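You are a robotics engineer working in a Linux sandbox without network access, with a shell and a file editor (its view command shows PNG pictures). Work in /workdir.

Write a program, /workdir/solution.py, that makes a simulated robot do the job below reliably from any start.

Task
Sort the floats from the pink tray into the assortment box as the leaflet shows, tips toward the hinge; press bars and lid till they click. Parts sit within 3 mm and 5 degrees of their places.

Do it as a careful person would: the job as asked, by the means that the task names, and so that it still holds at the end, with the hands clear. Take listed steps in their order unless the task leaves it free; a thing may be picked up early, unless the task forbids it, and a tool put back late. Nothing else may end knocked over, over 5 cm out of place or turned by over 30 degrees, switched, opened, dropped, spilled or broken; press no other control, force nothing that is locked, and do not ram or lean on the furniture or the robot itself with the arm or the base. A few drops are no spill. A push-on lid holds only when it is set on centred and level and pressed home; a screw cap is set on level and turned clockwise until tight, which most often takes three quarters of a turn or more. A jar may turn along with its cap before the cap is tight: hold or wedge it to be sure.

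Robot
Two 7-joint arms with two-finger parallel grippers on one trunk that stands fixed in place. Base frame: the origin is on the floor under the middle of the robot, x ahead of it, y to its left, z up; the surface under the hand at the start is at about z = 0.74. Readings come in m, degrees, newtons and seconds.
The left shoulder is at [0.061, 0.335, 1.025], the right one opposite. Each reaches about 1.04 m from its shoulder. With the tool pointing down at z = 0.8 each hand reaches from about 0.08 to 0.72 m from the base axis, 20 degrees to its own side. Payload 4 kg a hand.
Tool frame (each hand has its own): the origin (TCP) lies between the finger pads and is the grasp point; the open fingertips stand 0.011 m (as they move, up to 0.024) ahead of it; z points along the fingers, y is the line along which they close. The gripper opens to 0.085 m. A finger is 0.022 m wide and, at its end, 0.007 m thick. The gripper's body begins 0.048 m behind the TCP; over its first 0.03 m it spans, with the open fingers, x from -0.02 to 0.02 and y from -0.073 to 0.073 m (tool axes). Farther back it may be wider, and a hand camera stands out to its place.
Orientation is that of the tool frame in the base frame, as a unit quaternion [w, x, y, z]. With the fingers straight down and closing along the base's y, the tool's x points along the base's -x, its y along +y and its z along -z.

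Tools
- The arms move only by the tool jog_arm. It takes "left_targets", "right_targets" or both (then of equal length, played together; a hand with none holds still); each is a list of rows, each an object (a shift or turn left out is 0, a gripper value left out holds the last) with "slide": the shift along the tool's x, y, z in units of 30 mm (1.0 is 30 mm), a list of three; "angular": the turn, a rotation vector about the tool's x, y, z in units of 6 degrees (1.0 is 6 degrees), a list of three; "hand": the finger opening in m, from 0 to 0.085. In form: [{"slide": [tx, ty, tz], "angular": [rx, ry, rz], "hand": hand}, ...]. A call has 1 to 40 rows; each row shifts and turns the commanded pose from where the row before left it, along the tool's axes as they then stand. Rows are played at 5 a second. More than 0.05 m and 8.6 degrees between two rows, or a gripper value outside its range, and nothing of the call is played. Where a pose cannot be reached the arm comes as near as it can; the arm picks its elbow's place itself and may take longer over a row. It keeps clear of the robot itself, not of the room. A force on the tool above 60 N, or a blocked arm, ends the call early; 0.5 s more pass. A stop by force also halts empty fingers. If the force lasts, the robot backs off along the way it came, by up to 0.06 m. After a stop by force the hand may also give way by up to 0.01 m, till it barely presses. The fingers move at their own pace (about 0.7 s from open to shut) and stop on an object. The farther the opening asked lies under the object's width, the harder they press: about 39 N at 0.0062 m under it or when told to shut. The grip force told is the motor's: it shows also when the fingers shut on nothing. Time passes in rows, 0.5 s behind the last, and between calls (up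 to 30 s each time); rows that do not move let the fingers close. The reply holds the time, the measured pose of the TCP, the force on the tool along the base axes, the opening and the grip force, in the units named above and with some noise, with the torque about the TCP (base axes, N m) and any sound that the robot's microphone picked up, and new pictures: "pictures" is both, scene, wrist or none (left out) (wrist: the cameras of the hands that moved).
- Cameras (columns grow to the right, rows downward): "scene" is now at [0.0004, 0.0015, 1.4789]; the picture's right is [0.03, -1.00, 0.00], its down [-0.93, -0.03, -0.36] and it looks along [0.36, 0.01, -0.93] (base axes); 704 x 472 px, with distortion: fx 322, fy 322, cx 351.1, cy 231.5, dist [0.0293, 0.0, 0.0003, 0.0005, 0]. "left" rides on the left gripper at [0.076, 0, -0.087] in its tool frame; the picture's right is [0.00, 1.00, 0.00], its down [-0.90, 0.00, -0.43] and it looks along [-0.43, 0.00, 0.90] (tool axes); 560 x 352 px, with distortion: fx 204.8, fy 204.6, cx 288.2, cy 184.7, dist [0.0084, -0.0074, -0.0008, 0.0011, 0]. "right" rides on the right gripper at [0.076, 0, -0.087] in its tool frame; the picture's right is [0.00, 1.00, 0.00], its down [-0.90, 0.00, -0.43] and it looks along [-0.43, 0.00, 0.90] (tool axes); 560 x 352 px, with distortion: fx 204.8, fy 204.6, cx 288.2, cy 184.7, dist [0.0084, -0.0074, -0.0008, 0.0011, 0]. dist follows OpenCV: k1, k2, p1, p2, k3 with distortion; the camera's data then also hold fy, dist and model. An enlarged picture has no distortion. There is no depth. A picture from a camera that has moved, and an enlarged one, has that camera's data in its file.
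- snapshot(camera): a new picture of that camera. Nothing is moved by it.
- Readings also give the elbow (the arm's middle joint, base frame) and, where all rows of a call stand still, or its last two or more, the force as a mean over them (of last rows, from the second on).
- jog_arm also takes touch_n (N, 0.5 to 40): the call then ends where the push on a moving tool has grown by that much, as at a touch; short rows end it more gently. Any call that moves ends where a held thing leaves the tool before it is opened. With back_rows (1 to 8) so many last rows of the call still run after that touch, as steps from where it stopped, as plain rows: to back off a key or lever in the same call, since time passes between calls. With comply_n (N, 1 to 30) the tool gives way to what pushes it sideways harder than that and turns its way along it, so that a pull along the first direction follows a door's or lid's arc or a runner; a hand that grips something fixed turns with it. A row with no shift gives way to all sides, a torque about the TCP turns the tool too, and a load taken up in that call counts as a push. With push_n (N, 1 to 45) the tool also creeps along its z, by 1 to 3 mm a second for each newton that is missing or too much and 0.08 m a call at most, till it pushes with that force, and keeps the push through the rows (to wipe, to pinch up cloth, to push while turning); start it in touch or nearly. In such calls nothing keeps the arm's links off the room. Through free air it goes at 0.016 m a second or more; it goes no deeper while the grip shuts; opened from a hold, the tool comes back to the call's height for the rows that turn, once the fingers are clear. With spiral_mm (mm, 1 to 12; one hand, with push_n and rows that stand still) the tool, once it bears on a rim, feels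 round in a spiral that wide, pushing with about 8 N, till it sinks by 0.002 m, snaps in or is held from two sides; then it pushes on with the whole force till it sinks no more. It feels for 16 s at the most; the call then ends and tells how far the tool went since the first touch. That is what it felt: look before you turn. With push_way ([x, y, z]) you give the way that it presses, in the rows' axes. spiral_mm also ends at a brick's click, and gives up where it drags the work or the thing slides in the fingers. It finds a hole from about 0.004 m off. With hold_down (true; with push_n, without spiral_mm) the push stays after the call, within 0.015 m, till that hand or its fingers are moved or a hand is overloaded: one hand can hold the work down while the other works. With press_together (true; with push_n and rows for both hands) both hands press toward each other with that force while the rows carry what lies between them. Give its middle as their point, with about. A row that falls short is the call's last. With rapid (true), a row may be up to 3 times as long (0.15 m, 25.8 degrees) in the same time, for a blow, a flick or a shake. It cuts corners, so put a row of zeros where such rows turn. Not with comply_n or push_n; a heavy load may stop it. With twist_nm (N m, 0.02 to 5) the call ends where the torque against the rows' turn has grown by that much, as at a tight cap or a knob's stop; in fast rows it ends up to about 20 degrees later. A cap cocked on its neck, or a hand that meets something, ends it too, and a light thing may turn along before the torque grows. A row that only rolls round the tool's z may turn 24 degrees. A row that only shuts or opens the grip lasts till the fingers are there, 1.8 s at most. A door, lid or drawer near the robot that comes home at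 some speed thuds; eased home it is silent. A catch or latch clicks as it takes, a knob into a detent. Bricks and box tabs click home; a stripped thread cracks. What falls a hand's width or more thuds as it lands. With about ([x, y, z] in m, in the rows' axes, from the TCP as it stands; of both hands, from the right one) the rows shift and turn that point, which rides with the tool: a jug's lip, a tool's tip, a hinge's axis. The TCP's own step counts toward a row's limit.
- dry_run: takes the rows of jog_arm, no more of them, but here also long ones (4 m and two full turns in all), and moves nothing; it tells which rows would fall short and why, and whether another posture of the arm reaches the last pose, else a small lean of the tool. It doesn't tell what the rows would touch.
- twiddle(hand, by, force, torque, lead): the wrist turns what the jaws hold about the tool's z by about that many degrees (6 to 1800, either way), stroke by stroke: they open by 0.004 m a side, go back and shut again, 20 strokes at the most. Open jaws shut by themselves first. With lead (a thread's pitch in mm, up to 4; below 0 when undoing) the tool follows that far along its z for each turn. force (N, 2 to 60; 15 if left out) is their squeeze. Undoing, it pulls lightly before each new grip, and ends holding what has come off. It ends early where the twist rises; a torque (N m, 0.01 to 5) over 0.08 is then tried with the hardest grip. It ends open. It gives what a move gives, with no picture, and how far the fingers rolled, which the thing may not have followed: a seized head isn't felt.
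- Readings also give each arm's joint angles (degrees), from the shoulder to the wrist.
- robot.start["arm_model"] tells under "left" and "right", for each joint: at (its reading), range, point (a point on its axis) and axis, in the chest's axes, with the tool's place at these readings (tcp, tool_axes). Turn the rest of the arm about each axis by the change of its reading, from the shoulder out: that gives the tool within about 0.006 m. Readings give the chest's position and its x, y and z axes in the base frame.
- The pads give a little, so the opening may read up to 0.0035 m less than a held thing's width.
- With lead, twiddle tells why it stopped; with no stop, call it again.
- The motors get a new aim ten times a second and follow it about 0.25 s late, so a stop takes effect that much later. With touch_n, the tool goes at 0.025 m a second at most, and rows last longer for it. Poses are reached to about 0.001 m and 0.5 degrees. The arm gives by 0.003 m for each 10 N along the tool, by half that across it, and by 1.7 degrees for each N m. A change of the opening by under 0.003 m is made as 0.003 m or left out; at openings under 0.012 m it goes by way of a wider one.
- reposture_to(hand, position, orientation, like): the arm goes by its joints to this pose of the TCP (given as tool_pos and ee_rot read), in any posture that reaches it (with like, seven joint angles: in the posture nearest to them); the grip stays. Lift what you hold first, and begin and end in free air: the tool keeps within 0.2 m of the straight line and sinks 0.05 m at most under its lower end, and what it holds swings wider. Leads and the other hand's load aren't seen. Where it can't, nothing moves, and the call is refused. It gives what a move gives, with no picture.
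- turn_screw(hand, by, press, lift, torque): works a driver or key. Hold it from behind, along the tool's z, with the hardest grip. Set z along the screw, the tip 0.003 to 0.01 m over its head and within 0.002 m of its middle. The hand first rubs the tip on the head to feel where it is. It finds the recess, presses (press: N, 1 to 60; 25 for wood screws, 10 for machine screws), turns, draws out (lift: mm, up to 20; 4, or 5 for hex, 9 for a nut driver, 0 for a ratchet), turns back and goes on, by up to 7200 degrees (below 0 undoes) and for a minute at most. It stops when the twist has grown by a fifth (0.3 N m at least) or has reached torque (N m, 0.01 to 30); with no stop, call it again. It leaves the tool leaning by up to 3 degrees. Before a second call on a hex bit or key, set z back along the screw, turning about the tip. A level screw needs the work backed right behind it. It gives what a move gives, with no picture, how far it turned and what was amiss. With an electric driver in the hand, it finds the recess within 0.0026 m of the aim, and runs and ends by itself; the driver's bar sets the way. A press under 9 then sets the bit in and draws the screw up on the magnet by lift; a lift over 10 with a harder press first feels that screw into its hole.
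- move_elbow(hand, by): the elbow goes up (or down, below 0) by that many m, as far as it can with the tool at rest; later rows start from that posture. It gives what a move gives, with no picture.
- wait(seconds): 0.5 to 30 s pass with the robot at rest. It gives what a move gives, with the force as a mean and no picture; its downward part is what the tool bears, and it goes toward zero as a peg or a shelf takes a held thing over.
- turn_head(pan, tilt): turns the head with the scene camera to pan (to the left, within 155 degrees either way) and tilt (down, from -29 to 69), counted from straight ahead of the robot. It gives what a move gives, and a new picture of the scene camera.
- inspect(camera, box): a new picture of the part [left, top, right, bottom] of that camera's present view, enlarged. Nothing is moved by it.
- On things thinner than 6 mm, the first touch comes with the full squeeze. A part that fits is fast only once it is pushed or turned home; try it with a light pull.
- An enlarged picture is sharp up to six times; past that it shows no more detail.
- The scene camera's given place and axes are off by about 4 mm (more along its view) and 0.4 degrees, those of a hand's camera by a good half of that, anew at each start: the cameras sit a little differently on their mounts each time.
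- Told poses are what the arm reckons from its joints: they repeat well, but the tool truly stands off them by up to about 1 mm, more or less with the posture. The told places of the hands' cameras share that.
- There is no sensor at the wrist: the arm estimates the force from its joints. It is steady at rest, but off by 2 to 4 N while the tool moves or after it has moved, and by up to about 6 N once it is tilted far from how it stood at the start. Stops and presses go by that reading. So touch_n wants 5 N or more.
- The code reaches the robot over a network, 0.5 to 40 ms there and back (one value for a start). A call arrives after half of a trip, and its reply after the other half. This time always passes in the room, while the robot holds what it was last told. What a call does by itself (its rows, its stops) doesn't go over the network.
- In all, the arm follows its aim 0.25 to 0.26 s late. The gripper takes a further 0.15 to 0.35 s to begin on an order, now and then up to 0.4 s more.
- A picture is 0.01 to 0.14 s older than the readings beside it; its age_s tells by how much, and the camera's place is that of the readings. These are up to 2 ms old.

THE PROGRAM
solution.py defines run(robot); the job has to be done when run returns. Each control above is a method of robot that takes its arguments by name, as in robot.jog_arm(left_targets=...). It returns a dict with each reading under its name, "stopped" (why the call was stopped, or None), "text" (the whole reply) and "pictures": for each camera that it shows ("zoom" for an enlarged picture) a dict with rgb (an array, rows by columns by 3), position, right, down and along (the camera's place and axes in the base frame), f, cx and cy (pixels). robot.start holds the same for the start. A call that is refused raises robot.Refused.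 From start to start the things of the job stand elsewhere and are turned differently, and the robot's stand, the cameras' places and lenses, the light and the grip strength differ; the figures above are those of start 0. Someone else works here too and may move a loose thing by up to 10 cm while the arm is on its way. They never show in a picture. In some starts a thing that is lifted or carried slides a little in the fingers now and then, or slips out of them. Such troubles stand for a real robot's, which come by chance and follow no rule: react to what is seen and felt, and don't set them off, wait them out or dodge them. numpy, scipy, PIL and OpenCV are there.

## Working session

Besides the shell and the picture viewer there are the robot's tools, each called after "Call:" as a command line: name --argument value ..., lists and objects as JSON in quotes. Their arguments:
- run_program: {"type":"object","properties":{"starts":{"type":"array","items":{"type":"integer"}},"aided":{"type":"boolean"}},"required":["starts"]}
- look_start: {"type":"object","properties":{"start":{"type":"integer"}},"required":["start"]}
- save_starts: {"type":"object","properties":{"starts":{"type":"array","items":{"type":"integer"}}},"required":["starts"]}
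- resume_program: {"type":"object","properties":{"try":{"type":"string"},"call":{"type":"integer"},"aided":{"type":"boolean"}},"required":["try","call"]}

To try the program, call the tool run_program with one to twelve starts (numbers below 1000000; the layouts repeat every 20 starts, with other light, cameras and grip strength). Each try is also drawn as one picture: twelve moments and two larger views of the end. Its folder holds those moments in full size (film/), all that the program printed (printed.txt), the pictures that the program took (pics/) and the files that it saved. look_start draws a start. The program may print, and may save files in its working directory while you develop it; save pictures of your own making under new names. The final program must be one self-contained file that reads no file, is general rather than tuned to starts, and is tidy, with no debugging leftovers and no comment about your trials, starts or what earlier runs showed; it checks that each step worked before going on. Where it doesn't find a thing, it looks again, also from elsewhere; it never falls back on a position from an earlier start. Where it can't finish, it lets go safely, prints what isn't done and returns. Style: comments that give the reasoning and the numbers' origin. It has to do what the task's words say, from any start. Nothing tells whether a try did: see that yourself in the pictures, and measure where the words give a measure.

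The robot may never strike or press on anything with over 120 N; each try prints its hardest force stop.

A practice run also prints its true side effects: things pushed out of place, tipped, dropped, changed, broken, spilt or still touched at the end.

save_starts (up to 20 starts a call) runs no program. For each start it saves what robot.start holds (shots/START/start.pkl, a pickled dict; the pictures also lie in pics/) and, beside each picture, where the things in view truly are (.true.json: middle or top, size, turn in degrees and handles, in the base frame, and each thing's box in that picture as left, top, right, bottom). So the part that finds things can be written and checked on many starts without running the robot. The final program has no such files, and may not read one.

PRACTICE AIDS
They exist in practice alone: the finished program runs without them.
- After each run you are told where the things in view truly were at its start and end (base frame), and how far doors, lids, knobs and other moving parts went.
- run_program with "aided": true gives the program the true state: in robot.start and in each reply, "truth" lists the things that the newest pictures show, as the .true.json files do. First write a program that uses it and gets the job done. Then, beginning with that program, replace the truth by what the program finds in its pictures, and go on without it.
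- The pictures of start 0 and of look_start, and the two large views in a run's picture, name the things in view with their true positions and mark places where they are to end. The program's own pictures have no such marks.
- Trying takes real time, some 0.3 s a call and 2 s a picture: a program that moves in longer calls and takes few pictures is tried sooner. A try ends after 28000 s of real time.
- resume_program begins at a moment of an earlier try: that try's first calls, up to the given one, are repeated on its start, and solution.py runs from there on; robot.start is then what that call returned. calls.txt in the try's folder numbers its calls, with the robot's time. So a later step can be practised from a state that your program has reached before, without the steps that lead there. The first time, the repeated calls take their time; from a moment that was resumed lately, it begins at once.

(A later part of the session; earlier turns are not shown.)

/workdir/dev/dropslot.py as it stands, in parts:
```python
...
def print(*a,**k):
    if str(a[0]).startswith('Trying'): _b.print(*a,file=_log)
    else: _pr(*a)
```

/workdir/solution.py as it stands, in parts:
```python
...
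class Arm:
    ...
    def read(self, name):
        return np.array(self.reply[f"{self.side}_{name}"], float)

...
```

```bash
cd /workdir && cat src/40_parts.py src/45_box.py
```

```text
# ---------------------------------------------------------------- the parts
# Sizes are measured on the parts. Each frame sits in the part's middle, x along it, z up.
# A part's holds are (place along it in mm, turn of the hand about z), best first; its bite is how far
# the fingertips reach below its top; its squeeze is the opening asked for to hold it.

Thing = namedtuple("Thing", "part pose score")
PLAY = 0.2, 0.3, 0.1, 0.5, 1  # a held part's spread for fitting, apart from the slide along its length


def best(things):
    return max(things, key=lambda thing: thing.score)


def spine(part, pose):
    return pose(np.linspace(-1, 1, 41)[:, None] * part.half * X)


def overlap(thing, spines, reach):
    """The share of the thing's length that lies within reach of any of the spines, seen from above."""
    gaps = spine(thing.part, thing.pose)[:, None] - np.reshape(spines, (-1, 3))
    return np.mean(norm(gaps[..., :2]).min(1, initial=1) < reach)


class Block:
    """A cuboid part. One that stands the right way up has a twin, fallen, for when it lies on its side."""

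    tilt = creep = drop = 0
    turns, sure = (0, 180), 0.5

    def __init__(self, name, size, bite, holds, upright=True):
        self.name, self.half, self.bite = name, np.array(size) / 2 * MM, bite * MM
        self.holds = [(sign * along, turn) for along in holds for sign, turn in ((1, 0), (-1, 180))]
        self.surface = wall(corners(*self.half[:2]), (0, self.half[2]))
        # A strip lying flat offers only its thin edges: it is pinched lightly, and from as far down as can be.
        self.flat = size[2] < 5
        self.squeeze = self.flat * (size[1] - 3.5) * MM
        # A fallen part is taken well off its middle, which leaves room for the other hand.
        spots = [sign * along for along in (38, 56, 74) if along < size[0] / 2 for sign in (1, -1)]
        self.fallen = upright and type(self)(name, (size[0], size[2], size[1]), 8, spots, False)

    def silhouette(self, eye):
        """The outer outline seen from eye, without the edges that point at it."""
        edges, axes, half = [], np.eye(3), self.half
        for (a, b, c), i, j in product(((0, 1, 2), (1, 0, 2), (2, 0, 1)), (-1, 1), (-1, 1)):
            middle = i * half[b] * axes[b] + j * half[c] * axes[c]
            if (i * eye[b] > half[b]) != (j * eye[c] > half[c]) and abs(unit(eye - middle)[a]) < 0.9:
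                edges.append(segment(middle - half[a] * axes[a], middle + half[a] * axes[a], i * axes[b] + j * axes[c]))
        return joined(edges)

    def outlines(self, measure, whole, eye, reach):
        """Sides and ends of its whole outline, or just of its top: a shaded face can't be told from a shadow."""
        edges = self.silhouette(eye) if whole else rectangle(self.half[2] * Z, *self.half[:2])
        lengthwise = np.abs(edges.along[:, 0]) > 0.5
        return [(edges[lengthwise], measure), (edges[~lengthwise], measure)]

    def fit(self, views, guess, spread):
        reaches = [reach for reach in (12, 6, 3, 1.5, 0.8) if reach <= 2 * max(spread[:3])]
        leans = abs(guess.R[2, 1]) > 0.2 and not self.flat  # which its narrow top alone would not bear out
        fits = [fit_outline(views, guess, partial(self.outlines, measure, whole), spread, reaches)
                for measure, whole in self.styles if whole or not leans]
        return best(Thing(self, pose, self.rate(*shares)) for pose, shares in fits)


class Divider(Block):
    """A blue strip, notched in the middle to cross the other one."""

    styles = (blueness, True), (bright_blueness, False)

    def rate(self, sides, ends):
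        return (3 * sides + ends) / 4

    def fit_held(self, view, expected):
        return self.fit([view], expected, (6, *PLAY))

    def find(self, view, centre, half):
        """Looks for blue streaks about as long as this divider; one that lies high looks longer."""
        plan = Plan(view, centre + 0.015 * Z, half, MM)
        mask = cv2.dilate(np.uint8(plan.maps["blue"] > 0.5), plan.disc(7 * MM))  # bridges the notch
        for rough, length in plan.streaks(mask, 0.036):
            if 0.93 < length / (2 * self.half[0]) < (1.4 if self is LONG else 1.27):
                yield best(self.attitudes(view, rough))

    def attitudes(self, view, rough):
        """Fits standing, lying and leaning, at heights from the table to the box's rim along the line of sight."""
        ray = MM * (view.pose.p - rough.p) / (view.pose.p - rough.p)[2]
        for rise in (4, 18, 32):
            yield self.fit([view], rough.moved(rise * ray), (6, 6, 3, 0.1, 0.7, 3))
        for rise in (-8, 14):
            yield self.fallen.fit([view], rough.moved(rise * ray), (6, 6, 6, 4, 2, 3))
        # Leaning is rare and can mimic the others, so it has to fit clearly better.
        for rise, roll in product((0, 14), (-35, 35)):
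            thing = self.fit([view], rough.moved(rise * ray).turned(roll * X), (6, 6, 6, 4, 2, 3))
            yield thing._replace(score=0.85 * thing.score)

    def top_left(self, views, pose):
        """A fallen divider's pose, turned so that its top lies toward +y; only the long one is notched there.

        The 4 mm notch shows as a narrow dip in the blue, which the edge of a shadow does not give.
        """
        strip = np.array([[(x, y, 0) for x in range(-20, 21)] for y in range(4, 11)]) * MM

        def dip(way):
            return sum(black_tophat(bright_blueness(view.sample(way(strip))).mean(0), 9)[4:-4].max() for view in views)

        return (max if self is LONG.fallen else min)((pose, pose.turned(180 * Z)), key=dip)


class Bar(Block):
    """A white keeper bar with a 5.5 mm hole right through it near each end."""

    styles = (brightness, True), (sameness, True), (brightness, False)
    sure = 0.65
    holes = np.array([(-44, 0, 6), (44, 0, 6)]) * MM

    def outlines(self, measure, whole, eye, reach):
        rims = [(hole(centre, 2.75 * MM), brightness) for centre in self.holes if self.fallen and reach < 2]
        return super().outlines(measure, whole, eye, reach) + rims

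    def rate(self, sides, ends, *holes):
        """Other white strips have such sides, but no such ends. It counts as fallen if few holes' edges show."""
        return np.sqrt(sides * (ends + 2 * np.mean(holes or 0.5)) / 3)

    def fit_held(self, view, expected):
        """Over the white posts only its holes tell how far it has slid, and they need a close guess."""
        return best(self.fit([view], expected @ Pose(slide * MM * X), (1.5, *PLAY)) for slide in range(-10, 11, 2))

    def find(self, view, centre, half):
        """Looks for bright things wider than the box's thin rims and narrower than tub or leaflet."""
        plan = Plan(view, centre + 0.012 * Z, half, 1.5 * MM)
        grey = cv2.morphologyEx(plan.rgb.min(-1), cv2.MORPH_OPEN, plan.disc(7 * MM))
        ground = cv2.morphologyEx(grey, cv2.MORPH_OPEN, plan.disc(45 * MM))
        plan.maps["bar"] = ramp(grey - ground, 20, 60) * plan.maps["white"]
        pattern = [(x * MM, y * MM, "bar", weight) for y, weight in ((0, 1), (-3, 1), (3, 1), (-15, -0.7), (15, -0.7))
                   for x in (0, -12, 12, -24, 24, -36, 36, -42, 42, -47, 47)]
        pattern += [(s * x * MM, y * MM, "bar", -0.7) for x in (52, 56, 60, 66) for s in (-1, 1) for y in (-3, 0, 3)]
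        for rough in plan.match(pattern, np.arange(0, 180, 3), 0.65, 0.02):
            bar = self.fit([view], rough, (6, 4, 4, 3, 4, 4))
            yield best([bar, self.fallen.fit([view], bar.pose, (1, 1, 1, 1, 1, 1))])


class Float:
    """A kind of float: a turned body with coloured bands; its x points to the tip."""

    turns, sure, flat = (0,), 0.58, False

    def __init__(self, name, profile, bands, belly, tilt, creep=0, drop=0):
        s, r = np.array(profile, float).T
        self.name, self.belly, self.tilt, self.creep, self.drop = name, belly * MM, tilt, creep, drop * MM
        self.radius, self.half = r.max() * MM, np.array([s[-1], r.max(), r.max()]) * MM
        # Held by the belly, a little below its widest line, with the pads set back from posts and bars.
        # 3 mm of squeeze give about 20 N.
        self.holds = [(belly - back, turn) for back in (1.5, 5, 8) for turn in (180, 0)]
        self.bite, self.squeeze = self.radius + (self.drop or 3.5 * MM), 2 * self.radius - 3 * MM
        run = np.r_[0, np.cumsum(np.hypot(np.diff(s), np.diff(r)))]
        s, r = (np.interp(np.arange(0.4, run[-1], 0.9), run, a) for a in (s, r))
        self.s, self.r = s * MM, r * MM
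        self.normal = unit(np.c_[-np.gradient(r), np.gradient(s)])
        self.colour = np.array([next(c for end, c in bands if v < end) for v in s])
        self.surface = np.concatenate([(np.outer(self.s, X) + np.outer(self.r, rot(angle * X) @ Y))[::4]
                                       for angle in range(0, 181, 45)])

    def skin(self, eye):
        """Points on the side that faces eye and just beyond its outline, with their colours and signs."""
        sight = unit(eye)
        facing = unit(sight * (0, 1, 1))
        cosine = -self.normal[:, 0] * sight[0] / (self.normal[:, 1] * (facing @ sight))
        limb, points, names, signs = np.arccos(np.clip(cosine, -1, 1)), [], [], []
        for share, lift, sign in ((0.3, 0, 1), (1, -0.6 * MM, 1), (1, 0.7 * MM, -1), (1, 1.8 * MM, -0.5)):
            keep = np.abs(cosine) < 1 if share == 1 else cosine < 0.7
            for angle in (share * limb[:, None], -share * limb[:, None]):
                radial = np.cos(angle) * facing + np.sin(angle) * np.cross(X, facing)
                s, r = (np.c_[self.s, self.r] + lift * self.normal).T
                points.append((s[:, None] * X + r[:, None] * radial)[keep])
                names.append(self.colour[keep])
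                signs.append(np.full(keep.sum(), sign))
        return np.concatenate(points), np.concatenate(names), np.concatenate(signs)

    def likeness(self, view, poses):
        """For each pose, how well the colours fit inside the outline and end at it: 1 at best."""
        points, names, signs = self.skin(poses[0].inv()(view.pose.p))
        maps = colours(view.sample(np.array([pose(points) for pose in poses])))
        # White and black also occur round a float, in the box and in shadows, so they count inside only.
        signs = np.where(np.isin(names, ("white", "black")), np.maximum(signs, 0), signs)
        # Sunlight bleaches its back; up to a third of it may be excused for that.
        inside = (signs > 0).sum()
        excused = np.minimum(maps["glare"] @ ((signs > 0) & (names != "white")), inside / 3)
        return sum(maps[name] @ (signs * (names == name)) for name in set(names)) / (inside - excused)

    def fit(self, views, guess, spread):
        """Climbs from guess to the best likeness; spread as in fit_outline, but rolling changes nothing."""
        spread, random = np.multiply(spread, (1, 1, 1, 0, 1, 1)), np.random.default_rng(0)
        mean, scatter = np.zeros(6), np.eye(6)
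        for _ in range(9):
            trials = np.r_[[mean], random.multivariate_normal(mean, scatter, 70)]
            poses = [nudged(guess, trial * spread) for trial in trials]
            scores = np.mean([self.likeness(view, poses) for view in views], 0)
            elite = trials[np.argsort(scores - 0.004 * (trials ** 2).sum(1))[-12:]]
            scatter = 0.7 * (elite - mean).T @ (elite - mean) / len(elite) + 0.15 * scatter
            mean = elite.mean(0)
        return Thing(self, nudged(guess, mean * spread), scores.max())

    def fit_held(self, view, expected):
        return self.fit([view], expected, (3, *PLAY))

    def lying(self, place, floor):
        """Its pose at rest on a floor of that height: on the belly, the tip a little raised."""
        belly = level(place(self.belly * X), place.yaw).at_height(floor + self.radius)
        return belly.turned(-self.tilt * Y) @ Pose(-self.belly * X)

    def spot(self, plan):
        order = sorted(range(1, len(self.s) - 1, 3), key=lambda k: abs(self.s[k] - self.belly - 6 * MM))
        pattern = [(self.s[k], side * (share * self.r[k] + out), self.colour[k], weight)
                   for share, out, weight in ((0.55, 0, 1), (1.2, 2.5 * MM, -0.5)) for k in order for side in (-1, 1)
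                   if weight > 0 or self.colour[k] in ("red", "yellow")]
        return plan.match(pattern, np.arange(0, 360, 6), 0.42, 0.012, 12)


# Profile as (place, radius) and bands as (end, colour) in mm; then the belly's place and the tilt at rest.
# The orange float rests on one point, so each snap of a bar or the lid rocks it round by creep degrees.
# It is also so fat that the fingers clear its neighbours only if it is let go drop mm above the floor.
FLOATS = [
    Float("wooden float", [(-32.6, 0), (-31.5, 2.3), (-29, 3.7), (-22.5, 5.1), (-2.5, 7.3), (2.5, 7.6), (6.5, 7.3),
                           (10, 6), (13, 4.2), (15.3, 1.6), (31.6, 1.6), (32.6, 0)],
          [(-1, "tan"), (5.8, "yellow"), (17.5, "red"), (22.3, "yellow"), (99, "red")], 2.5, 4),
    Float("pink float", [(-32, 0), (-31, 2.3), (-27, 4.3), (-22, 5.6), (-18.5, 6.2), (7, 6.2), (11, 5.4), (14, 3.8),
                         (15.8, 1.6), (31, 1.6), (32, 0)],
          [(-18.7, "black"), (18.2, "red"), (22.2, "yellow"), (99, "red")], -4, 0),
    Float("lime float", [(-25.6, 0), (-24.5, 2.2), (-20, 4.6), (-15, 6), (-10, 6.6), (-5, 6.7), (0, 6.2), (5, 4.9),
                         (8.5, 3), (10, 1.6), (24.6, 1.5), (25.6, 0)],
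          [(-15, "white"), (10, "yellow"), (12.7, "white"), (18.7, "yellow"), (99, "red")], -6, 4),
    Float("orange float", [(-23.2, 0), (-22, 1.8), (-16, 5), (-11, 7), (-6, 8.2), (-2.5, 8.5), (2, 7.8), (6, 5.6),
                           (9, 1.6), (22.2, 1.6), (23.2, 0)],
          [(11.2, "red"), (14.5, "yellow"), (99, "red")], -2.5, 7, creep=0.4, drop=2.5),
]
# A divider is held beside its notch, with one end just beyond the camera, where it shows as a single edge.
# A bar is held no deeper than lets the fingertips pass over the floats.
LONG = Divider("long divider", (229, 3, 27), 12, (30, 60))
SHORT = Divider("short divider", (169, 3, 27), 12, (-16, 44))
BAR = Bar("keeper bar", (100, 12, 12), 6.7, (0, -15, 15, -30, 30))


def find_floats(view, centre, half):
    """The floats round centre. Of two fits that share much of their length only the better one counts."""
    plan, found = Plan(view, centre + 0.01 * Z, half, MM), []
    for colour in ("red", "yellow", "tan"):
        plan.maps[colour] = np.maximum(plan.maps[colour], 0.6 * plan.maps["glare"])
    fits = [kind.fit([view], kind.lying(place, centre[2] + 3 * MM), (2, 1.5, 0, 0, 0, 4))
            for kind in FLOATS for place in kind.spot(plan)]
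    for thing in sorted(fits, key=lambda fit: -fit.score):
        if all(overlap(thing, spine(other.part, other.pose), 5 * MM) < 0.35 for other in found):
            found.append(thing)
    return found


def find_blocks(view, centre, half):
    return [thing for part in (LONG, SHORT, BAR) for thing in part.find(view, centre, half)]


# ---------------------------------------------------------------- box, tray and surroundings
# The box's frame lies in the middle of its floor, x along the hinge, y toward it.

FLOOR = TABLE + 2.8 * MM
BOX_HALF, RIM = np.array([117.5, 88]) * MM, 31.5 * MM
# The four sections in the order of FLOATS, as the leaflet and the printed labels have them.
SECTIONS = np.array([(-58.25, 43.25, 0), (58.25, 43.25, 0), (-58.25, -43.25, 0), (58.25, -43.25, 0)]) * MM
LABELS = SECTIONS + np.array([0, 34.3, 1.4]) * MM
LABEL_EDGES = [rectangle(centre, 25 * MM, 5.5 * MM, 5 * MM) for centre in LABELS]
LABEL_SPINES = [np.linspace(centre - 0.025 * X, centre + 0.025 * X, 21) for centre in LABELS]
# The milky floor serves as a grey card; the table's green shows through it a little.
FLOOR_GRID = np.array([[(x, y, 0) for x in np.linspace(-0.11, 0.11, 40)] for y in np.linspace(-0.08, 0.08, 30)])
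FLOOR_TINT = np.array([0.975, 1.025, 1])

# Where the parts belong, in the leaflet's order and as measured on its view from above. Cradles lie
# 31 mm apart; half a millimetre of their play is spent on room for a finger between two floats.
Place = namedtuple("Place", "part pose")
CRADLES = [Place(kind, kind.lying(level((section[0] + x * MM, y * MM, 0), 90), 0))
           for kind, section, y in zip(FLOATS, SECTIONS, (38.2, 37.8, -43.8, -43)) for x in (-31.5, 0, 31.5)]
KEEPERS = [Place(BAR, Pose(section + np.array([0, 17.8, 19]) * MM)) for section in SECTIONS]
PLACES = [Place(LONG, Pose(LONG.half[2] * Z)), Place(SHORT, level(SHORT.half[2] * Z, 90))] + CRADLES + KEEPERS

LID_LENGTH, LID_OPEN = 0.178, 135


def lid_pose(angle):
    """The lid in the box's frame; it reaches from the hinge along its -y."""
    return Pose((0, 90.5 * MM, 32 * MM), rot(-angle * X))


# The top of a post with its pin, from the middle of the bar's hole.
POST = np.r_[wall(corners(5 * MM, 6 * MM), [-6 * MM]), corners(2 * MM, 2 * MM, [MM])]
BOX_POINTS = np.concatenate([wall(corners(*BOX_HALF), np.linspace(0, RIM, 4))]
                            + [keeper.pose(pin * X + POST) for keeper in KEEPERS for pin in Bar.holes])
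# The open lid, and the latch that stands out from its free edge.
LID_POINTS = lid_pose(LID_OPEN)([*product(np.linspace(-0.119, 0.119, 35), np.linspace(-LID_LENGTH, 0, 26), (0, 7 * MM)),
                                 *product(np.linspace(-0.02, 0.02, 7), [-LID_LENGTH], (-7 * MM, -14 * MM))])

TRAY_HALF, TRAY_RIM, TRAY_FLOOR = np.array([0.149, 0.135]), TABLE + 15 * MM, TABLE + 4 * MM
# Its rim is 7 mm wide; from there the wall slopes down to the floor, 20 mm from the outside.
TRAY_POINTS = np.concatenate([wall(corners(*TRAY_HALF - inset * MM), [-depth * MM])
                              for inset, depth in ((0, 0), (8, 0), (12, 3.5), (15, 6), (18, 8.5))])
BOARD_HALF, BOARD_TOP = np.array([0.125, 0.1]), TABLE + 8 * MM


def spot_box(view, centre, half):
    """Rough poses of the box, from the pattern of its four coloured labels."""
    plan = Plan(view, centre + 4 * MM * Z, half, 2 * MM)
    plan.maps = {name: cv2.dilate(m, plan.disc(6 * MM)) for name, m in plan.maps.items()}
    pattern = [(*(label[:2] + np.array([x, y]) * MM), colour, weight)
               for label, colour in zip(LABELS[[2, 0, 1, 3]], ("yellow", "tan", "red", "red"))
               for x, y, weight in [(x, y, 1) for x in (0, -11, 11, -23, 23) for y in (-4, 4)]
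               + [(x, y, -1) for x, y in ((-33, 0), (33, 0), (-15, -14), (15, -14), (-15, 14), (15, 14))]]
    return [pose.at_height(FLOOR) for pose in plan.match(pattern, np.arange(0, 360, 2), 0.35, 0.02, 3)]


def fit_box(view, guess):
    """The box by its labels' edges. The score counts the labels that fit; hand or glare may hide some."""
    fits = [fit_outline([view], guess, lambda *_: [(edges, measure) for edges in LABEL_EDGES],
                        (5, 5, 0.7, 0.2, 0.2, 2), (5, 2.5, 1.2, 1.2)) for measure in (colourfulness, richness)]
    return best(Thing(None, level(pose.p, pose.yaw).at_height(FLOOR), ramp(shares, 0.45, 0.9).sum())
                for pose, shares in fits)


def find_tray(view, centre, half):
    """The tray's pose at the height of its rim, with its y to the left, or None."""
    plan = Plan(view, centre + (TRAY_RIM - TABLE) * Z, half, 2 * MM)
    for seen, (_, width) in plan.rectangles("magenta"):
        # The lid may hide its right side, so the left one counts unless the picture ends there.
        side = Y if view.shows(seen((width / 2 + 0.01) * Y)) else -Y
        return seen @ Pose((width / 2 - TRAY_HALF[1]) * side)
    return None


def find_board(view, centre, half):
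    """The pose of the top of the wooden board that the dividers and bars come on, or None."""
    plan = Plan(view, centre + (BOARD_TOP - TABLE) * Z, half, 2 * MM)
    return next((pose for pose, size in plan.rectangles("tan") if norm(size / 2 - BOARD_HALF) < 7 * MM), None)


def find_tall(view, centre, half):
    """The outlines of large pale things on the green table, as walls of the white tub's height."""
    plan = Plan(view, centre, half, 6 * MM)
    rgb = cv2.blur(plan.rgb, (3, 3)) + 1
    green, lit = 1 - rgb[..., 0] / rgb[..., 1], rgb[..., 1] > 50
    pale = lit & (green < np.percentile(green[lit], 80) / 2) & (np.ptp(rgb, axis=-1) < rgb.max(-1) / 4)
    mask = cv2.morphologyEx(np.uint8(pale), cv2.MORPH_OPEN, plan.disc(0.045))
    return [points + z * Z for points in plan.contours(mask, 20) for z in np.linspace(0, 0.1, 9)]


def within(frame, half, point):
    return bool(np.all(np.abs(frame.inv()(point)[:2]) < half))
```

```bash
cd /workdir && cat src/50_arm.py src/55_grasp.py
```

```text
# ---------------------------------------------------------------- arms

class Trouble(Exception):
    """A step went wrong in a way that a fresh look and another attempt may mend."""


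ROW_SHIFT, ROW_TURN, WIDE = 0.03, 6, 0.085
HOVER = 0.035  # fingertips this far above a part on the table clear the box's rim
# The hand camera's nominal place in the tool frame.
MOUNT = Pose(np.array([75.75, 0, -87]) * MM, rot([-19.99, -19.99, 88.36]))


class Arm:
    """One arm: absolute moves on top of jog_arm's relative rows, reach tests and its camera."""

    def __init__(self, robot, side):
        self.robot, self.side, self.reply = robot, side, robot.start
        model = robot.start["arm_model"][side]
        chest = Pose(robot.start["chest position"], np.array(robot.start["chest axes"]).T)
        self.zero, self.limits = np.array(model["at"]), np.array(model["range"])
        self.pivots, self.axes = chest(model["point"]), np.array(model["axis"]) @ chest.R.T
        self.home = chest @ Pose(model["tcp"], np.array(model["tool_axes"]).T)
        self.lens = View(robot.start["pictures"][side])
        self.mount, self.gains, self.heard, self.stuck = MOUNT, np.ones(3), "", False
        self.aim = self.pose  # the commanded pose, from which rows count
        # The part in the fingers, and its pose in the tool frame: as last measured, and as it was taken.
        self.part = self.held = self.taken = None
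        # Parked out to its side, the arm is clear of the scene camera's view and of the other arm. Nearer to
        # the shoulder the upper arm would stand upright, where it is free to swivel into odd postures.
        self.sign = 1 if side == "left" else -1
        self.parking = level((0.4, self.sign * 0.55, 1.06), -self.sign * 120) @ Pose(R=DOWN)

    def read(self, name):
        return np.array(self.reply[f"{self.side}_{name}"], float)

    @property
    def pose(self):
        return Pose(self.read("tool_pos"), Rotation.from_quat(np.roll(self.read("ee_rot"), -1)).as_matrix())

    @property
    def joints(self):
        return self.read("joint angles")

    @property
    def width(self):
        return float(self.read("width"))

    @property
    def clicked(self):
        return "click" in self.heard or "snap" in self.heard

    def forward(self, joints):
        """Tool pose and Jacobian at these joint readings."""
        link, pivots, axes = Pose(), [], []
        for pivot, axis, turn in zip(self.pivots, self.axes, joints - self.zero):
            pivots.append(link(pivot))
            axes.append(link.R @ axis)
            R = rot(axis * turn)
            link = link @ Pose(pivot - R @ pivot, R)
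        tool = link @ self.home
        return tool, np.vstack([np.cross(axes, tool.p - np.array(pivots)).T, np.array(axes).T])

    def posture(self, pose):
        """Joint angles that reach pose with the elbow straight up (third joint at 0), or None."""
        wrist = pose(self.home.inv()(self.pivots[5]))
        joints = np.array([heading(wrist - self.pivots[0]) * self.axes[0, 2], 40, 0, 80, 0, 60, 0.])
        tool, jacobian = self.forward(joints)
        turn = tool.R.T @ pose.R
        joints[6] = heading([turn[0, 0] + turn[1, 1], turn[1, 0] - turn[0, 1]]) * (jacobian[3:, 6] @ tool.R[:, 2])
        for _ in range(30):
            tool, jacobian = self.forward(joints)
            error = np.r_[pose.p - tool.p, np.radians(rotvec(pose.R @ tool.R.T))]
            if np.abs(error).max() < 0.5 * MM:
                return wrap(joints)
            jacobian[:, 2] = 0
            step = np.degrees(np.linalg.solve(jacobian.T @ jacobian + 1e-4 * np.eye(7), jacobian.T @ error))
            joints += step * min(1, 25 / np.abs(step).max())
        return None

    def reaches(self, *poses):
        """Whether all poses leave the joints 2 degrees to spare.

        The last joint is left out: a small swing of the elbow bridges the 10 degrees it lacks of a turn.
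        """
        low, high = self.limits[:6].T
        return all(joints is not None and np.all((low + 2 < joints[:6]) & (joints[:6] < high - 2))
                   for joints in map(self.posture, poses))

    def spin_to(self, start, goal):
        """The turn about the fingers (seen from above) from start to goal that keeps the last joint off its stops."""
        turn = goal.R @ start.R.T
        short = heading([turn[0, 0] + turn[1, 1], turn[1, 0] - turn[0, 1]])
        here, there = self.posture(start), self.posture(goal)
        if there is None:
            return short
        here = self.joints if here is None else here
        now = self.joints[6] + wrap(here[6] - self.joints[6])
        swing = (there[0] - here[0]) * self.axes[0, 2]
        sign = -np.sign(self.axes[6] @ self.home.R[:, 2])

        def cost(spin):
            guess = now + sign * (spin - swing)
            return max(abs(guess + wrap(there[6] - guess)), 182) + abs(spin) / 1000

        return min((short, short - 360, short + 360), key=cost)

    @staticmethod
    def line(start, goal, step=0.04, spin=0):
        """Poses on the way from start to goal, at most step and 7.5 degrees apart (a row allows 8.6)."""
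        rest = rotvec(goal.R @ rot(spin * Z) @ start.R.T)
        count = int(max(norm(goal.p - start.p) / step, (abs(spin) + norm(rest)) / 7.5)) + 1
        return [Pose(start.p + t * (goal.p - start.p), rot(t * rest) @ start.R @ rot(-t * spin * Z))
                for t in np.linspace(0, 1, count + 1)[1:]]

    def rebase(self):
        """Counts further rows from the measured pose. A turn within the arm's own accuracy is ignored."""
        turned = norm(rotvec(self.aim.R.T @ self.pose.R)) > 0.7
        self.aim = self.pose if turned else Pose(self.pose.p, self.aim.R)

    def jog(self, rows, **options):
        """Plays rows; returns whether a touch ended them. Any other stop, or a lost load, is trouble."""
        self.reply = self.robot.jog_arm(**{f"{self.side}_targets": rows}, **options)
        self.heard += str(self.reply.get("heard") or "")
        for row in rows:
            slide, angular = (np.array(row.get(key, 0 * X)) for key in ("slide", "angular"))
            self.aim = self.aim @ Pose(slide * ROW_SHIFT, rot(angular * ROW_TURN))
        if self.reply["stopped"] or norm(self.pose.p - self.aim.p) > 5 * MM:
            self.rebase()
        if self.part and self.width < self.part.squeeze + 0.7 * MM:
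            part, self.part = self.part, None
            raise Trouble(f"the {part.name} has slipped from the fingers")
        if self.reply["stopped"] and "touch_n" not in options:
            raise Trouble(f"the {self.side} arm was stopped: {self.reply['stopped']}")
        return bool(self.reply["stopped"])

    def follow(self, poses, opening=None, **options):
        """Plays the poses as rows; opening is one value or one for each."""
        for first in range(0, len(poses), 40):
            if first and len(self.line(self.aim, poses[first], 0.044)) > 1:
                self.settle(poses[first - 1])
            way = [self.aim] + poses[first:first + 40]
            steps = [a.inv() @ b for a, b in zip(way, way[1:])]
            rows = [{"slide": (s.p / ROW_SHIFT).tolist(), "angular": (rotvec(s.R) / ROW_TURN).tolist()} for s in steps]
            if opening is not None:
                for row, value in zip(rows, np.broadcast_to(opening, len(poses))[first:]):
                    row["hand"] = float(value)
            if self.jog(rows, **options):
                return True
        return False

    def settle(self, goal):
        """Lets the arm come to rest at goal, and then makes up for what is missing, as after a push."""
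        for attempt in range(3):
            if norm(self.pose.p - goal.p) > 1.5 * MM:
                if attempt:
                    self.rebase()
                self.follow(self.line(self.aim, goal) + [goal])
        if norm(self.pose.p - goal.p) > 3 * MM:
            self.stuck = True
            raise Trouble(f"the {self.side} arm does not reach {goal.p.round(2)}")

    def trim(self, goal):
        """Aims finely over goal. Sticking joints jump when they let go, so only half the miss is added."""
        for _ in range(2):
            miss = (self.pose.p - goal.p) * (1, 1, 0)
            if norm(miss) > 0.45 * MM:
                self.aim = self.aim.moved(miss / 2)
                self.follow([goal.at_height(self.aim.p[2])] * 2)

    def move(self, goal, step=0.04):
        self.follow(self.line(self.aim, goal, step))
        self.settle(goal)

    def feel(self, goal, step=2 * MM, force=6):
        """Moves toward goal until something is touched. Short rows keep the late stop gentle."""
        way = unit(goal.p - self.aim.p + 1e-9)
        touched = self.follow(self.line(self.aim, goal, step), touch_n=force)
        self.aim = self.aim.moved(way * ((self.pose.p - self.aim.p) @ way))  # such a call ends a little short
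        return touched

    def straighten(self):
        """Raises the elbow, which drifts sideways as the hand turns. A twisted arm starts afresh from parking."""
        if abs(self.joints[2]) > 30:
            with suppress(self.robot.Refused):
                self.reply = self.robot.move_elbow(hand=self.side, by=0.2)
        if abs(self.joints[2]) > 70 or self.stuck:
            self.stuck, clear = False, self.aim.backed(0.05)
            self.follow(self.line(self.aim, clear) + self.line(clear, clear.at_height(self.parking.p[2])))
            with suppress(self.robot.Refused):
                self.reply = self.robot.reposture_to(
                    hand=self.side, position=self.parking.p.tolist(), like=self.posture(self.parking).tolist(),
                    orientation=np.roll(Rotation.from_matrix(self.parking.R).as_quat(), 1).tolist())
            self.aim = self.pose

    def grip(self, opening):
        with suppress(Trouble):  # a part that passes from one hand to the other is told as a stop
            self.jog([{"hand": float(opening)}])

    def take(self, part, pose):
        """Shuts the fingers on the part at pose; they draw it to their middle, and their gap must fit it."""
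        self.grip(part.squeeze)
        for _ in range(8 * part.flat):
            if self.width > 2 * part.half[1] + 2 * MM:  # the fingertips have met the ribs that it lies on
                self.grip(self.width + 4 * MM)
                self.follow([self.aim.backed(MM)])
                self.grip(part.squeeze)
        self.jog([{}])
        if not max(part.squeeze + MM, 2 * part.half[1] - 4 * MM) < self.width < 2 * part.half[1] + 5 * MM:
            self.let_go()
            raise Trouble(f"the fingers have not caught the {part.name}")
        self.part, self.heard = part, ""
        self.held = self.taken = held = self.pose.inv() @ pose
        held.p[1] = 0
        if part not in FLOATS:  # its flat sides come to lie against the pads
            held.R = rot(np.degrees(np.arcsin(np.cross(held.R[:, 1], np.sign(held.R[1, 1]) * Y)))) @ held.R

    def let_go(self):
        """Opens just enough to free the load, so that the fingers stay off its neighbours, and draws back."""
        gap, self.part = (2 if self.part in FLOATS else 4) * MM, None
        self.grip(min(self.width + gap, WIDE))
        self.move(self.aim.backed(HOVER), 8 * MM)

    def look(self, points):
        """An enlarged picture of the points by this hand's camera; its tool is the tool's pose then."""
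        window = self.lens.window(points, self.pose @ self.mount)
        view = View(self.robot.inspect(camera=self.side, box=window)["pictures"]["zoom"], self.gains)
        # The picture's axes are told more finely than the tool's quaternion.
        view.tool = Pose(self.pose.p, view.pose.R @ MOUNT.R.T)
        view.pose = view.tool @ self.mount
        return view

    def calibrate(self):
        """How well the wide open pads' outline (22 mm wide, 11 mm ahead) fits, and the camera's mount by it."""
        view = self.look(self.pose(corners(0.014, 0.056, (-0.03, 0.014))))
        edges = joined([segment(np.array(a) * MM + y * Y, np.array(b) * MM + y * Y, outward, 0.5 * MM)
                        for y in (-self.width / 2, self.width / 2)
                        for a, b, outward in (((-11, 0, -24), (-11, 0, 8), -X), ((-8, 0, 11), (8, 0, 11), Z))])
        seen, [share] = fit_outline([view], view.tool, lambda *_: [(edges, darkness)],
                                    (3, 3, 3, 0.3, 0.3, 0.3), (5, 3, 1.5, 0.7, 0.4))
        return share, seen.inv() @ view.pose


# ---------------------------------------------------------------- the hand's shape, and grasps

def fingertip(opening):
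    """How far the fingertips stand ahead of the TCP; they swing back as they open."""
    return np.interp(opening, (0.025, 0.04, 0.06, 0.075, 0.085), (0.024, 0.0224, 0.019, 0.015, 0.011))


def pointing_at(spot, opening=0):
    """The tool pose that has its fingertips on spot, fingers against spot's z."""
    return spot @ Pose(fingertip(opening) * Z, DOWN)


def clearance(tool, opening, points, load=None):
    """The least gaps from the points to the fingers (with the load's corners, if given) and to the rest.

    Each block (x from, to, |y| from, to, z of its front; mm) reaches back without end, so a pose that is
    clear can also be approached along the fingers.
    """
    w, tip = opening / 2 / MM, fingertip(opening) / MM
    fingers = [(-11, 11, w, w + 7.5, tip), (-7.5, 7.5, w, w + 13.5, tip - 7)]
    if load is not None:
        (x0, _, _), (x1, y1, z1) = load.min(0) / MM, load.max(0) / MM
        fingers.append((x0, x1, -99, max(y1, w + 7.5), z1))
    body = [(-19, 19, -99, w + 26, tip - 40), (-19, 19, -99, min(w + 45, 73), -35), (-20, 20, -99, 68, -50),
            (-42, 42, -99, 42, -75), (-56, 102, -99, 18, -76), (-45, 82, -99, 48, -132)]
    x, y, z = tool.inv()(points).T / MM
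    y = np.abs(y)
    return [min(np.max([x0 - x, x - x1, y0 - y, y - y1, z - z1], 0).min(initial=99)
                for x0, x1, y0, y1, z1 in blocks) * MM for blocks in (fingers, body)]


# tool is the tool's pose in the part's frame. A grasp that isn't firm serves only to move a part into the open.
Grasp = namedtuple("Grasp", "tool opening firm cost")
SNUG = 1.5 * MM  # the least gap between a pad and the part on the way down


@cache
def grasps(part):
    """Ways to take the part, cheapest first: the upright ones at its best hold, with room beside the pads."""
    (_, side, height), found = part.half, []
    for (rank, (along, turn)), roll, pitch, gap in product(enumerate(part.holds), (0, 6, -6, 14, -14, 24, -24),
                                                           (0, 12, -12, 28, -28, 45, -45), (6 * MM, 3 * MM, SNUG)):
        axes = Pose(along * MM * X, rot(part.tilt * Y) @ rot(roll * X) @ rot(pitch * Y) @ rot(turn * Z) @ DOWN)
        # Leaning lowers a corner of a fingertip, which has to stay above what the part lies on.
        dip = np.abs(np.sin(np.radians([roll, pitch]))) @ (side + SNUG + 7 * MM, 10 * MM)
        depth = min(part.bite - height, height - 0.5 * MM - dip)
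        firm = pitch == 0 and abs(roll) <= 6 if part in FLOATS else roll == 0 and abs(pitch) <= 12
        if depth > 2 * MM - height:
            cost = rank + abs(roll) / 2 + abs(pitch) / 3 + 0.6 * (6 - gap / MM) + 15 * (not firm)
            found.append(Grasp(axes.backed(fingertip(2 * side) - depth), 2 * (side + gap), firm, cost))
    return sorted(found, key=lambda grasp: grasp.cost)


# ---------------------------------------------------------------- what is where

class Bench:
    """All that has been seen on the table."""

    def __init__(self):
        self.box = self.tray = self.board = None
        self.lid_open, self.shaken, self.board_drawn = True, False, False
        self.tall, self.loose, self.done = [], [], []
        self.vacated = []  # parts as they lay before they were taken: free spots with room for the hand
        self.snags = []  # where the fingertips were when a grasp failed
        self.doubts = []  # where a part seemed to lie that then could not be taken
        self.misses = Counter()  # how often each kind was searched for in vain

    @property
    def todo(self):
        return [place for place in PLACES if place not in self.done]

    def creep_ahead(self, part):
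        """How far the bars that are still to be snapped on, and the lid, will turn a placed part."""
        return part.creep * (1 + sum(place in KEEPERS for place in self.todo))

    def note_box(self, pose):
        """Pressing shifts the box by up to 3 mm. Anything more was a push, which may have thrown the floats."""
        rim = corners(*BOX_HALF)
        if any(place in CRADLES for place in self.done):
            self.shaken |= norm(pose(rim) - self.box(rim)).max() > 4 * MM
        self.box = pose

    def note_board(self, shift):
        """The board has been drawn aside, so what lay on it has to be looked for afresh."""
        self.loose, self.vacated = ([thing for thing in things if self.ground(thing.pose.p) != BOARD_TOP]
                                    for things in (self.loose, self.vacated))
        self.board, self.board_drawn = self.board.moved(shift), True

    def fixtures(self):
        """Points of the box, its lid and the parts in place."""
        if self.box is None:
            return np.zeros((0, 3))
        placed = [place.pose(place.part.surface) for place in self.done]
        return self.box(np.concatenate([BOX_POINTS] + [LID_POINTS] * self.lid_open + placed))

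    def obstacles(self, but=None):
        """Points of all that is known, but for a part that is to be taken and whatever else it was mistaken for."""
        own = spine(but.part, but.pose) if but else []
        loose = [thing.pose(thing.part.surface) for thing in self.loose if overlap(thing, own, 8 * MM) < 0.5]
        tray = [self.tray(TRAY_POINTS)] if self.tray else []
        board = [self.board(wall(corners(*BOARD_HALF), [0]))] if self.board else []
        return np.concatenate([self.fixtures()] + self.tall + loose + tray + board)

    def ground(self, point):
        """The height of what lies under point."""
        floors = (self.box, BOX_HALF, FLOOR), (self.tray, TRAY_HALF, TRAY_FLOOR), (self.board, BOARD_HALF, BOARD_TOP)
        return next((z for frame, half, z in floors if frame and within(frame, half, point)), TABLE)

    def sure(self, part):
        """The score from which a sighting counts. It is lowered when the whole table showed no better one."""
        return part.sure * (1 - 0.08 * min(self.misses[part.name], 3))

    def doubted(self, thing):
        return sum(norm(thing.pose.p - point) < 0.02 for point in self.doubts)

    def is_loose(self, thing):
        """Whether a sighting is more than a likeness that a label or the parts in place give."""
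        placed = [spine(part, self.box @ pose) for part, pose in self.done if type(part) is type(thing.part)]
        if overlap(thing, placed, 6 * MM) > 0.6 or all(part.name != thing.part.name for part, _ in self.todo):
            return False
        if thing.part in FLOATS:
            on_label, across = overlap(thing, self.box(LABEL_SPINES), 7 * MM) > 0.5, overlap(thing, placed, 3 * MM) > 0
            return thing.score > max(0.72 * on_label, 0.62 * across)
        alike = [spine(part, self.box @ pose) for part, pose in self.done if part.name == thing.part.name]
        return overlap(thing, alike, 0.025) < 0.6

    def note(self, things, centre, radius):
        """Takes in fresh sightings, which replace all older ones within radius; returns the loose ones."""
        def among(thing, others):
            return any(thing.part.name == part.name and norm(thing.pose.p - pose.p) < 0.011 for part, pose, _ in others)

        fresh = []
        for thing in sorted(things, key=lambda thing: -thing.score):
            if thing.score > self.sure(thing.part) and self.is_loose(thing) and not among(thing, fresh):
                fresh.append(thing)
        self.loose = fresh + [old for old in self.loose if self.is_loose(old)
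                              and norm((old.pose.p - centre)[:2]) > radius and not among(old, fresh)]
        return fresh

    def cradle_of(self, thing):
        """The open place between whose ribs a float already lies the right way round, or None."""
        for place in self.todo:
            seat = self.box @ place.pose
            if (place in CRADLES and place.part is thing.part and within(seat, (0.02, 4 * MM), thing.pose.p)
                    and abs(wrap(thing.pose.yaw - seat.yaw)) < 30):
                return place
        return None

    def slotted(self, thing, place):
        """Whether a divider has dropped right into its place; beside its slots it would be 5 mm off."""
        ends = (self.box @ place.pose).inv()(spine(thing.part, thing.pose)[[0, -1]])
        return thing.part in (LONG, SHORT) and norm(np.abs(ends) - thing.part.half * X).max() < 3 * MM

    def plan_grasp(self, arm, thing, shift=0 * X, limit=60):
        """The cheapest grasp within reach that costs less than limit, or None. Grazing a neighbour costs."""
        pose, points, cheapest = thing.pose.moved(shift), self.obstacles(but=thing), None
        points = points[norm(points - pose.p) < 0.2 + thing.part.half[0] / 2]
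        graze = MM if thing.part.flat else 3 * MM
        for grasp in grasps(thing.part):
            if grasp.cost >= limit:
                break
            tool, swept = pose @ grasp.tool, corners(0.011, grasp.opening / 2, [fingertip(grasp.opening)])
            fingers, body = clearance(tool, grasp.opening, points, swept)
            failed = sum(norm(tool(fingertip(0) * Z) - snag) < 0.012 for snag in self.snags)
            cost = grasp.cost + 8 * max(0, 1 - fingers / MM) + 15 * failed
            if cost < limit and fingers > -graze and body > 4 * MM and arm.reaches(tool, tool.backed(HOVER)):
                cheapest, limit = grasp._replace(cost=cost), cost
        return cheapest

    def plan_drag(self, arm, thing):
        """Where to set the shut fingertips on a hemmed-in part, and the least shift that frees it; or None."""
        part, pose, points = thing.part, thing.pose, self.obstacles(but=thing)
        heights = pose(part.surface)[:, 2]
        beside = points[(points[:, 2] > heights.min()) & (points[:, 2] < heights.max() + 0.012)]

        def met(shift):
            return np.all(np.abs(pose.moved(shift).inv()(beside)[:, :2]) < part.half[:2] - 3 * MM, axis=1).sum()

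        for distance, turn in product((0.012, 0.025, 0.05, 0.08, 0.11, 0.15), (90, -90, 0, 180, 5, -5, 175, -175)):
            shift = distance * rot((pose.yaw + turn) * Z)[:, 0]
            way = np.linspace(0 * X, shift, 25)
            # The tray stands close to the table's front edge.
            overhangs = (pose.p + shift)[0] < min(pose.p[0], (self.tray or self.box).p[0] - TRAY_HALF[0] + 0.015)
            blocked = max(map(met, way)) > met(0 * X) + 1
            if overhangs or blocked or not self.plan_grasp(arm, thing, shift, 40 if part in FLOATS else 20):
                continue
            spots = (0,) if abs(turn) == 90 else (0, 0.4, -0.4, 0.8, -0.8)
            for aside, lean, along, spin in product((0, 6, -6), (0, 15, -15, 30, -30), spots, (90, -90, 0, 180)):
                top = level(pose(part.half * (along, 0, 1) + aside * MM * Y), pose.yaw)
                tool = pointing_at(top.turned(lean * X).turned(spin * Z))
                if (all(min(clearance(tool.moved(step + 7 * MM * Z), 0, points)) > MM for step in way[::6])
                        and arm.reaches(tool.backed(HOVER), tool.moved(shift))):
                    return tool, shift
        return None

    def plan_widening(self, arm, thing):
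        """The same for the board, if the part lies in the gap between it and the box, which may be too narrow."""
        board, point = self.board, thing.pose.p
        if (self.board_drawn or not board or self.ground(point) != TABLE
                or not (within(board, BOARD_HALF + 0.045, point) and within(self.box, BOX_HALF + 0.045, point))):
            return None
        points = self.obstacles()
        tools = [pointing_at(board @ level(x * MM * X, 180)) for x in (0, -15, 15, -30, 30)]
        tool = max(tools, key=lambda tool: (arm.reaches(tool), min(0.01, *clearance(tool, 0, points))))
        # It is moved once only, by less than the 50 mm that the task allows.
        return tool, 0.035 * board.R[:, 1] * np.sign(board.R[:, 1] @ (board.p - self.box.p))

    def plan_rest(self, arm):
        """Where to lay the held part down: the roomiest level spot that one of its sort was taken from."""
        part, points = arm.part, self.obstacles()
        spots = [(level(old.pose.p + (part.half - old.part.half) * Z, old.pose.yaw + turn).turned(-part.tilt * Y),
                  abs(old.pose.R[2, 0] - np.sin(np.radians(old.part.tilt))))
                 for old in self.vacated if type(old.part) is type(part) for turn in (0, 180)]
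        # Failing that, the bare table beyond the board on the right.
        spare = level((self.box.p[0], self.box.p[1] - 0.48, TABLE + part.half[2]), 0)

        def cost(option):
            spot, slope = option
            tool = spot @ arm.taken.inv()
            room = min(0.01, *clearance(tool, arm.width, points, arm.taken(part.surface)))
            return 2 * (not arm.reaches(tool)) - 100 * room + 5 * slope + abs(wrap(tool.yaw - arm.pose.yaw)) / 1000

        return min(spots + [(spare, 0.15)], key=cost)[0]

    def plan_seat(self, arm, place):
        """The held part's pose in the box: the way round that keeps the hand clear and shows it the labels."""
        def cost(seat):
            tool = self.box @ seat @ arm.held.inv()
            cramped = min(clearance(tool, arm.width + 4 * MM, self.fixtures())) < 0
            return norm((tool @ MOUNT).p - self.box(-0.04 * Y)) + cramped + 2 * (not arm.reaches(tool))

        # A float that rests tilted comes to lie ahead of where it is let go, by about 0.1 mm a degree.
        part = place.part
        aim = (place.pose @ Pose(-0.1 * MM * part.tilt * X)).moved(part.drop * Z)
        return min((aim.turned((turn - self.creep_ahead(part)) * Z) for turn in part.turns), key=cost)
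```

```bash
cd /workdir && python3 - <<'E'
import ast,re,collections
s=open('solution.py').read()
t=ast.parse(s)
names=set()
for n in ast.walk(t):
    if isinstance(n,(ast.FunctionDef,ast.ClassDef)): names.add(n.name)
    if isinstance(n,ast.Name) and isinstance(n.ctx,ast.Store): names.add(n.id)
    if isinstance(n,ast.Attribute) and isinstance(n.ctx,ast.Store): names.add(n.attr)
    if isinstance(n,ast.alias): names.add((n.asname or n.name).split('.')[0])
c=collections.Counter(re.findall(r'[A-Za-z_]\w*',s))
print([n for n in names if c[n]<2])
print(re.findall(r'open\(|pickle|truth|import os',s))
E
md5sum solution.py; cp solution.py old/solution_candidate_044.py; head -30 val/035.txt; cat val/m.py
```

```text
['__call__', '__getitem__', '__matmul__', '__add__']
[]
7ac90e3a32a41b41dfcbbb5e0dcdf5f9  solution.py
200 381 98 -87 | 418 157 4, 416 188 2, 419 126 3 | 421 73 3, 422 41 3, 424 9 2 | 335 153 4, 335 124 5, 332 186 3 | 340 69 3, 341 36 3, 344 7 4 | 382 98 93 | 382 97 3 | 359 38 -87
201 493 45 -83 | 525 108 8, 520 139 6, 528 76 7 | 533 23 7, 537 -8 7, 541 -40 7 | 446 66 8, 442 97 7, 438 129 7 | 454 14 4, 461 -49 6, 457 -17 6 | 493 45 97 | 493 46 7 | 475 -16 96
202 475 114 9 | 411 144 98, 380 138 101, 442 148 100 | 496 155 100, 527 161 98, 558 165 99 | 424 62 99, 455 66 100, 392 56 98 | 507 77 99, 569 86 100, 538 81 100 | 474 114 9 | 474 115 99 | 536 98 -171
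203 397 98 -87 | 432 159 3, 432 190 2, 435 127 3 | 436 73 3, 438 41 3, 439 10 3 | 351 154 4, 352 122 4, 349 186 5 | 358 38 1, 356 69 2, 359 7 4 | 397 98 -87 | 398 98 3 | 456 159 -87
204 488 21 -94 | 531 78 -5, 533 109 -4, 528 46 -4 | 522 -39 -4, 524 -7 -3, 520 -71 -4 | 448 82 -4, 446 51 -3, 450 114 -3 | 445 -2 -2, 441 -65 -3, 442 -34 -6 | 489 22 86 | 489 22 -4 | 546 -41 -94
205 436 46 -91 | 476 72 -1, 476 104 -1, 477 136 -1 | 473 18 -1, 472 -14 -1, 472 -45 -1 | 393 137 0, 393 104 -1, 392 74 0 | 393 -13 -4, 394 20 0, 393 -44 -4 | 437 46 89 | 437 46 -1 | 412 105 89
206 444 14 -7 | 422 57 84, 360 64 82, 389 61 84 | 475 48 83, 507 44 83, 538 40 82 | 379 -23 82, 412 -26 84, 349 -19 83 | 496 -34 83, 527 -39 85, 465 -31 80 | 443 15 173 | 443 15 83 | 509 69 -7
207 511 26 -86 | 549 56 4, 544 119 5, 547 88 3 | 551 2 4, 552 -29 4, 555 -60 3 | 462 83 4, 464 50 3, 460 113 4 | 471 -3 6, 474 -34 4, 476 -65 5 | 512 27 94 | 512 26 4 | 490 -34 -86
208 422 -29 -91 | 463 29 0, 463 61 -2, 462 -2 -1 | 461 -57 0, 460 -88 -1, 459 -120 -1 | 379 30 0, 380 -1 0, 380 62 0 | 379 -86 -1, 381 -54 -2, 377 -117 -1 | 423 -29 89 | 423 -29 -1 | 396 -87 -91
209 486 38 -87 | 525 66 2, 520 129 2, 523 98 4 | 524 12 2, 525 -19 2, 527 -49 3 | 437 126 3, 441 62 3, 439 94 4 | 447 -22 3, 445 9 3, 447 -54 6 | 486 37 93 | 486 37 3 | 545 99 -87
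import sys; sys.path.insert(0,'dev')
from lib import *
for line in open(sys.argv[1]):
    g=line.split('|'); n,x,y,a=map(float,g[0].split()); box=level((x*MM,y*MM,0),a); out=[]; W=[0,0]
    for part,grp in zip(FLOATS+[LONG,SHORT,BAR],g[1:]):
        used=[]; es=[]
        for it in grp.split(','):
            x,y,a=map(float,it.split()); p=box.inv()@level((x*MM,y*MM,0),a)
            pl=min((q for q in PLACES if q.part is part),key=lambda q:norm((q.pose.p-p.p)[:2]))
            assert not any(pl is u for u in used); used.append(pl)
            es.append((norm((pl.pose.p-p.p)[:2])/MM, abs(wrap(p.yaw-pl.pose.yaw,360 if part in FLOATS else 180)), *((p.p-pl.pose.p)[:2]/MM)))
        e=np.array(es); k=e[:,0].argmax()
        out.append('%s %.1f(%+.1f,%+.1f)/%.0f'%(part.name[:4],e[k,0],e[k,2],e[k,3],e[:,1].max())); W=np.maximum(W,e[:,:2].max(0))
    print(int(n),'worst %.1f mm %.0f deg |'%tuple(W),' '.join(out))
```

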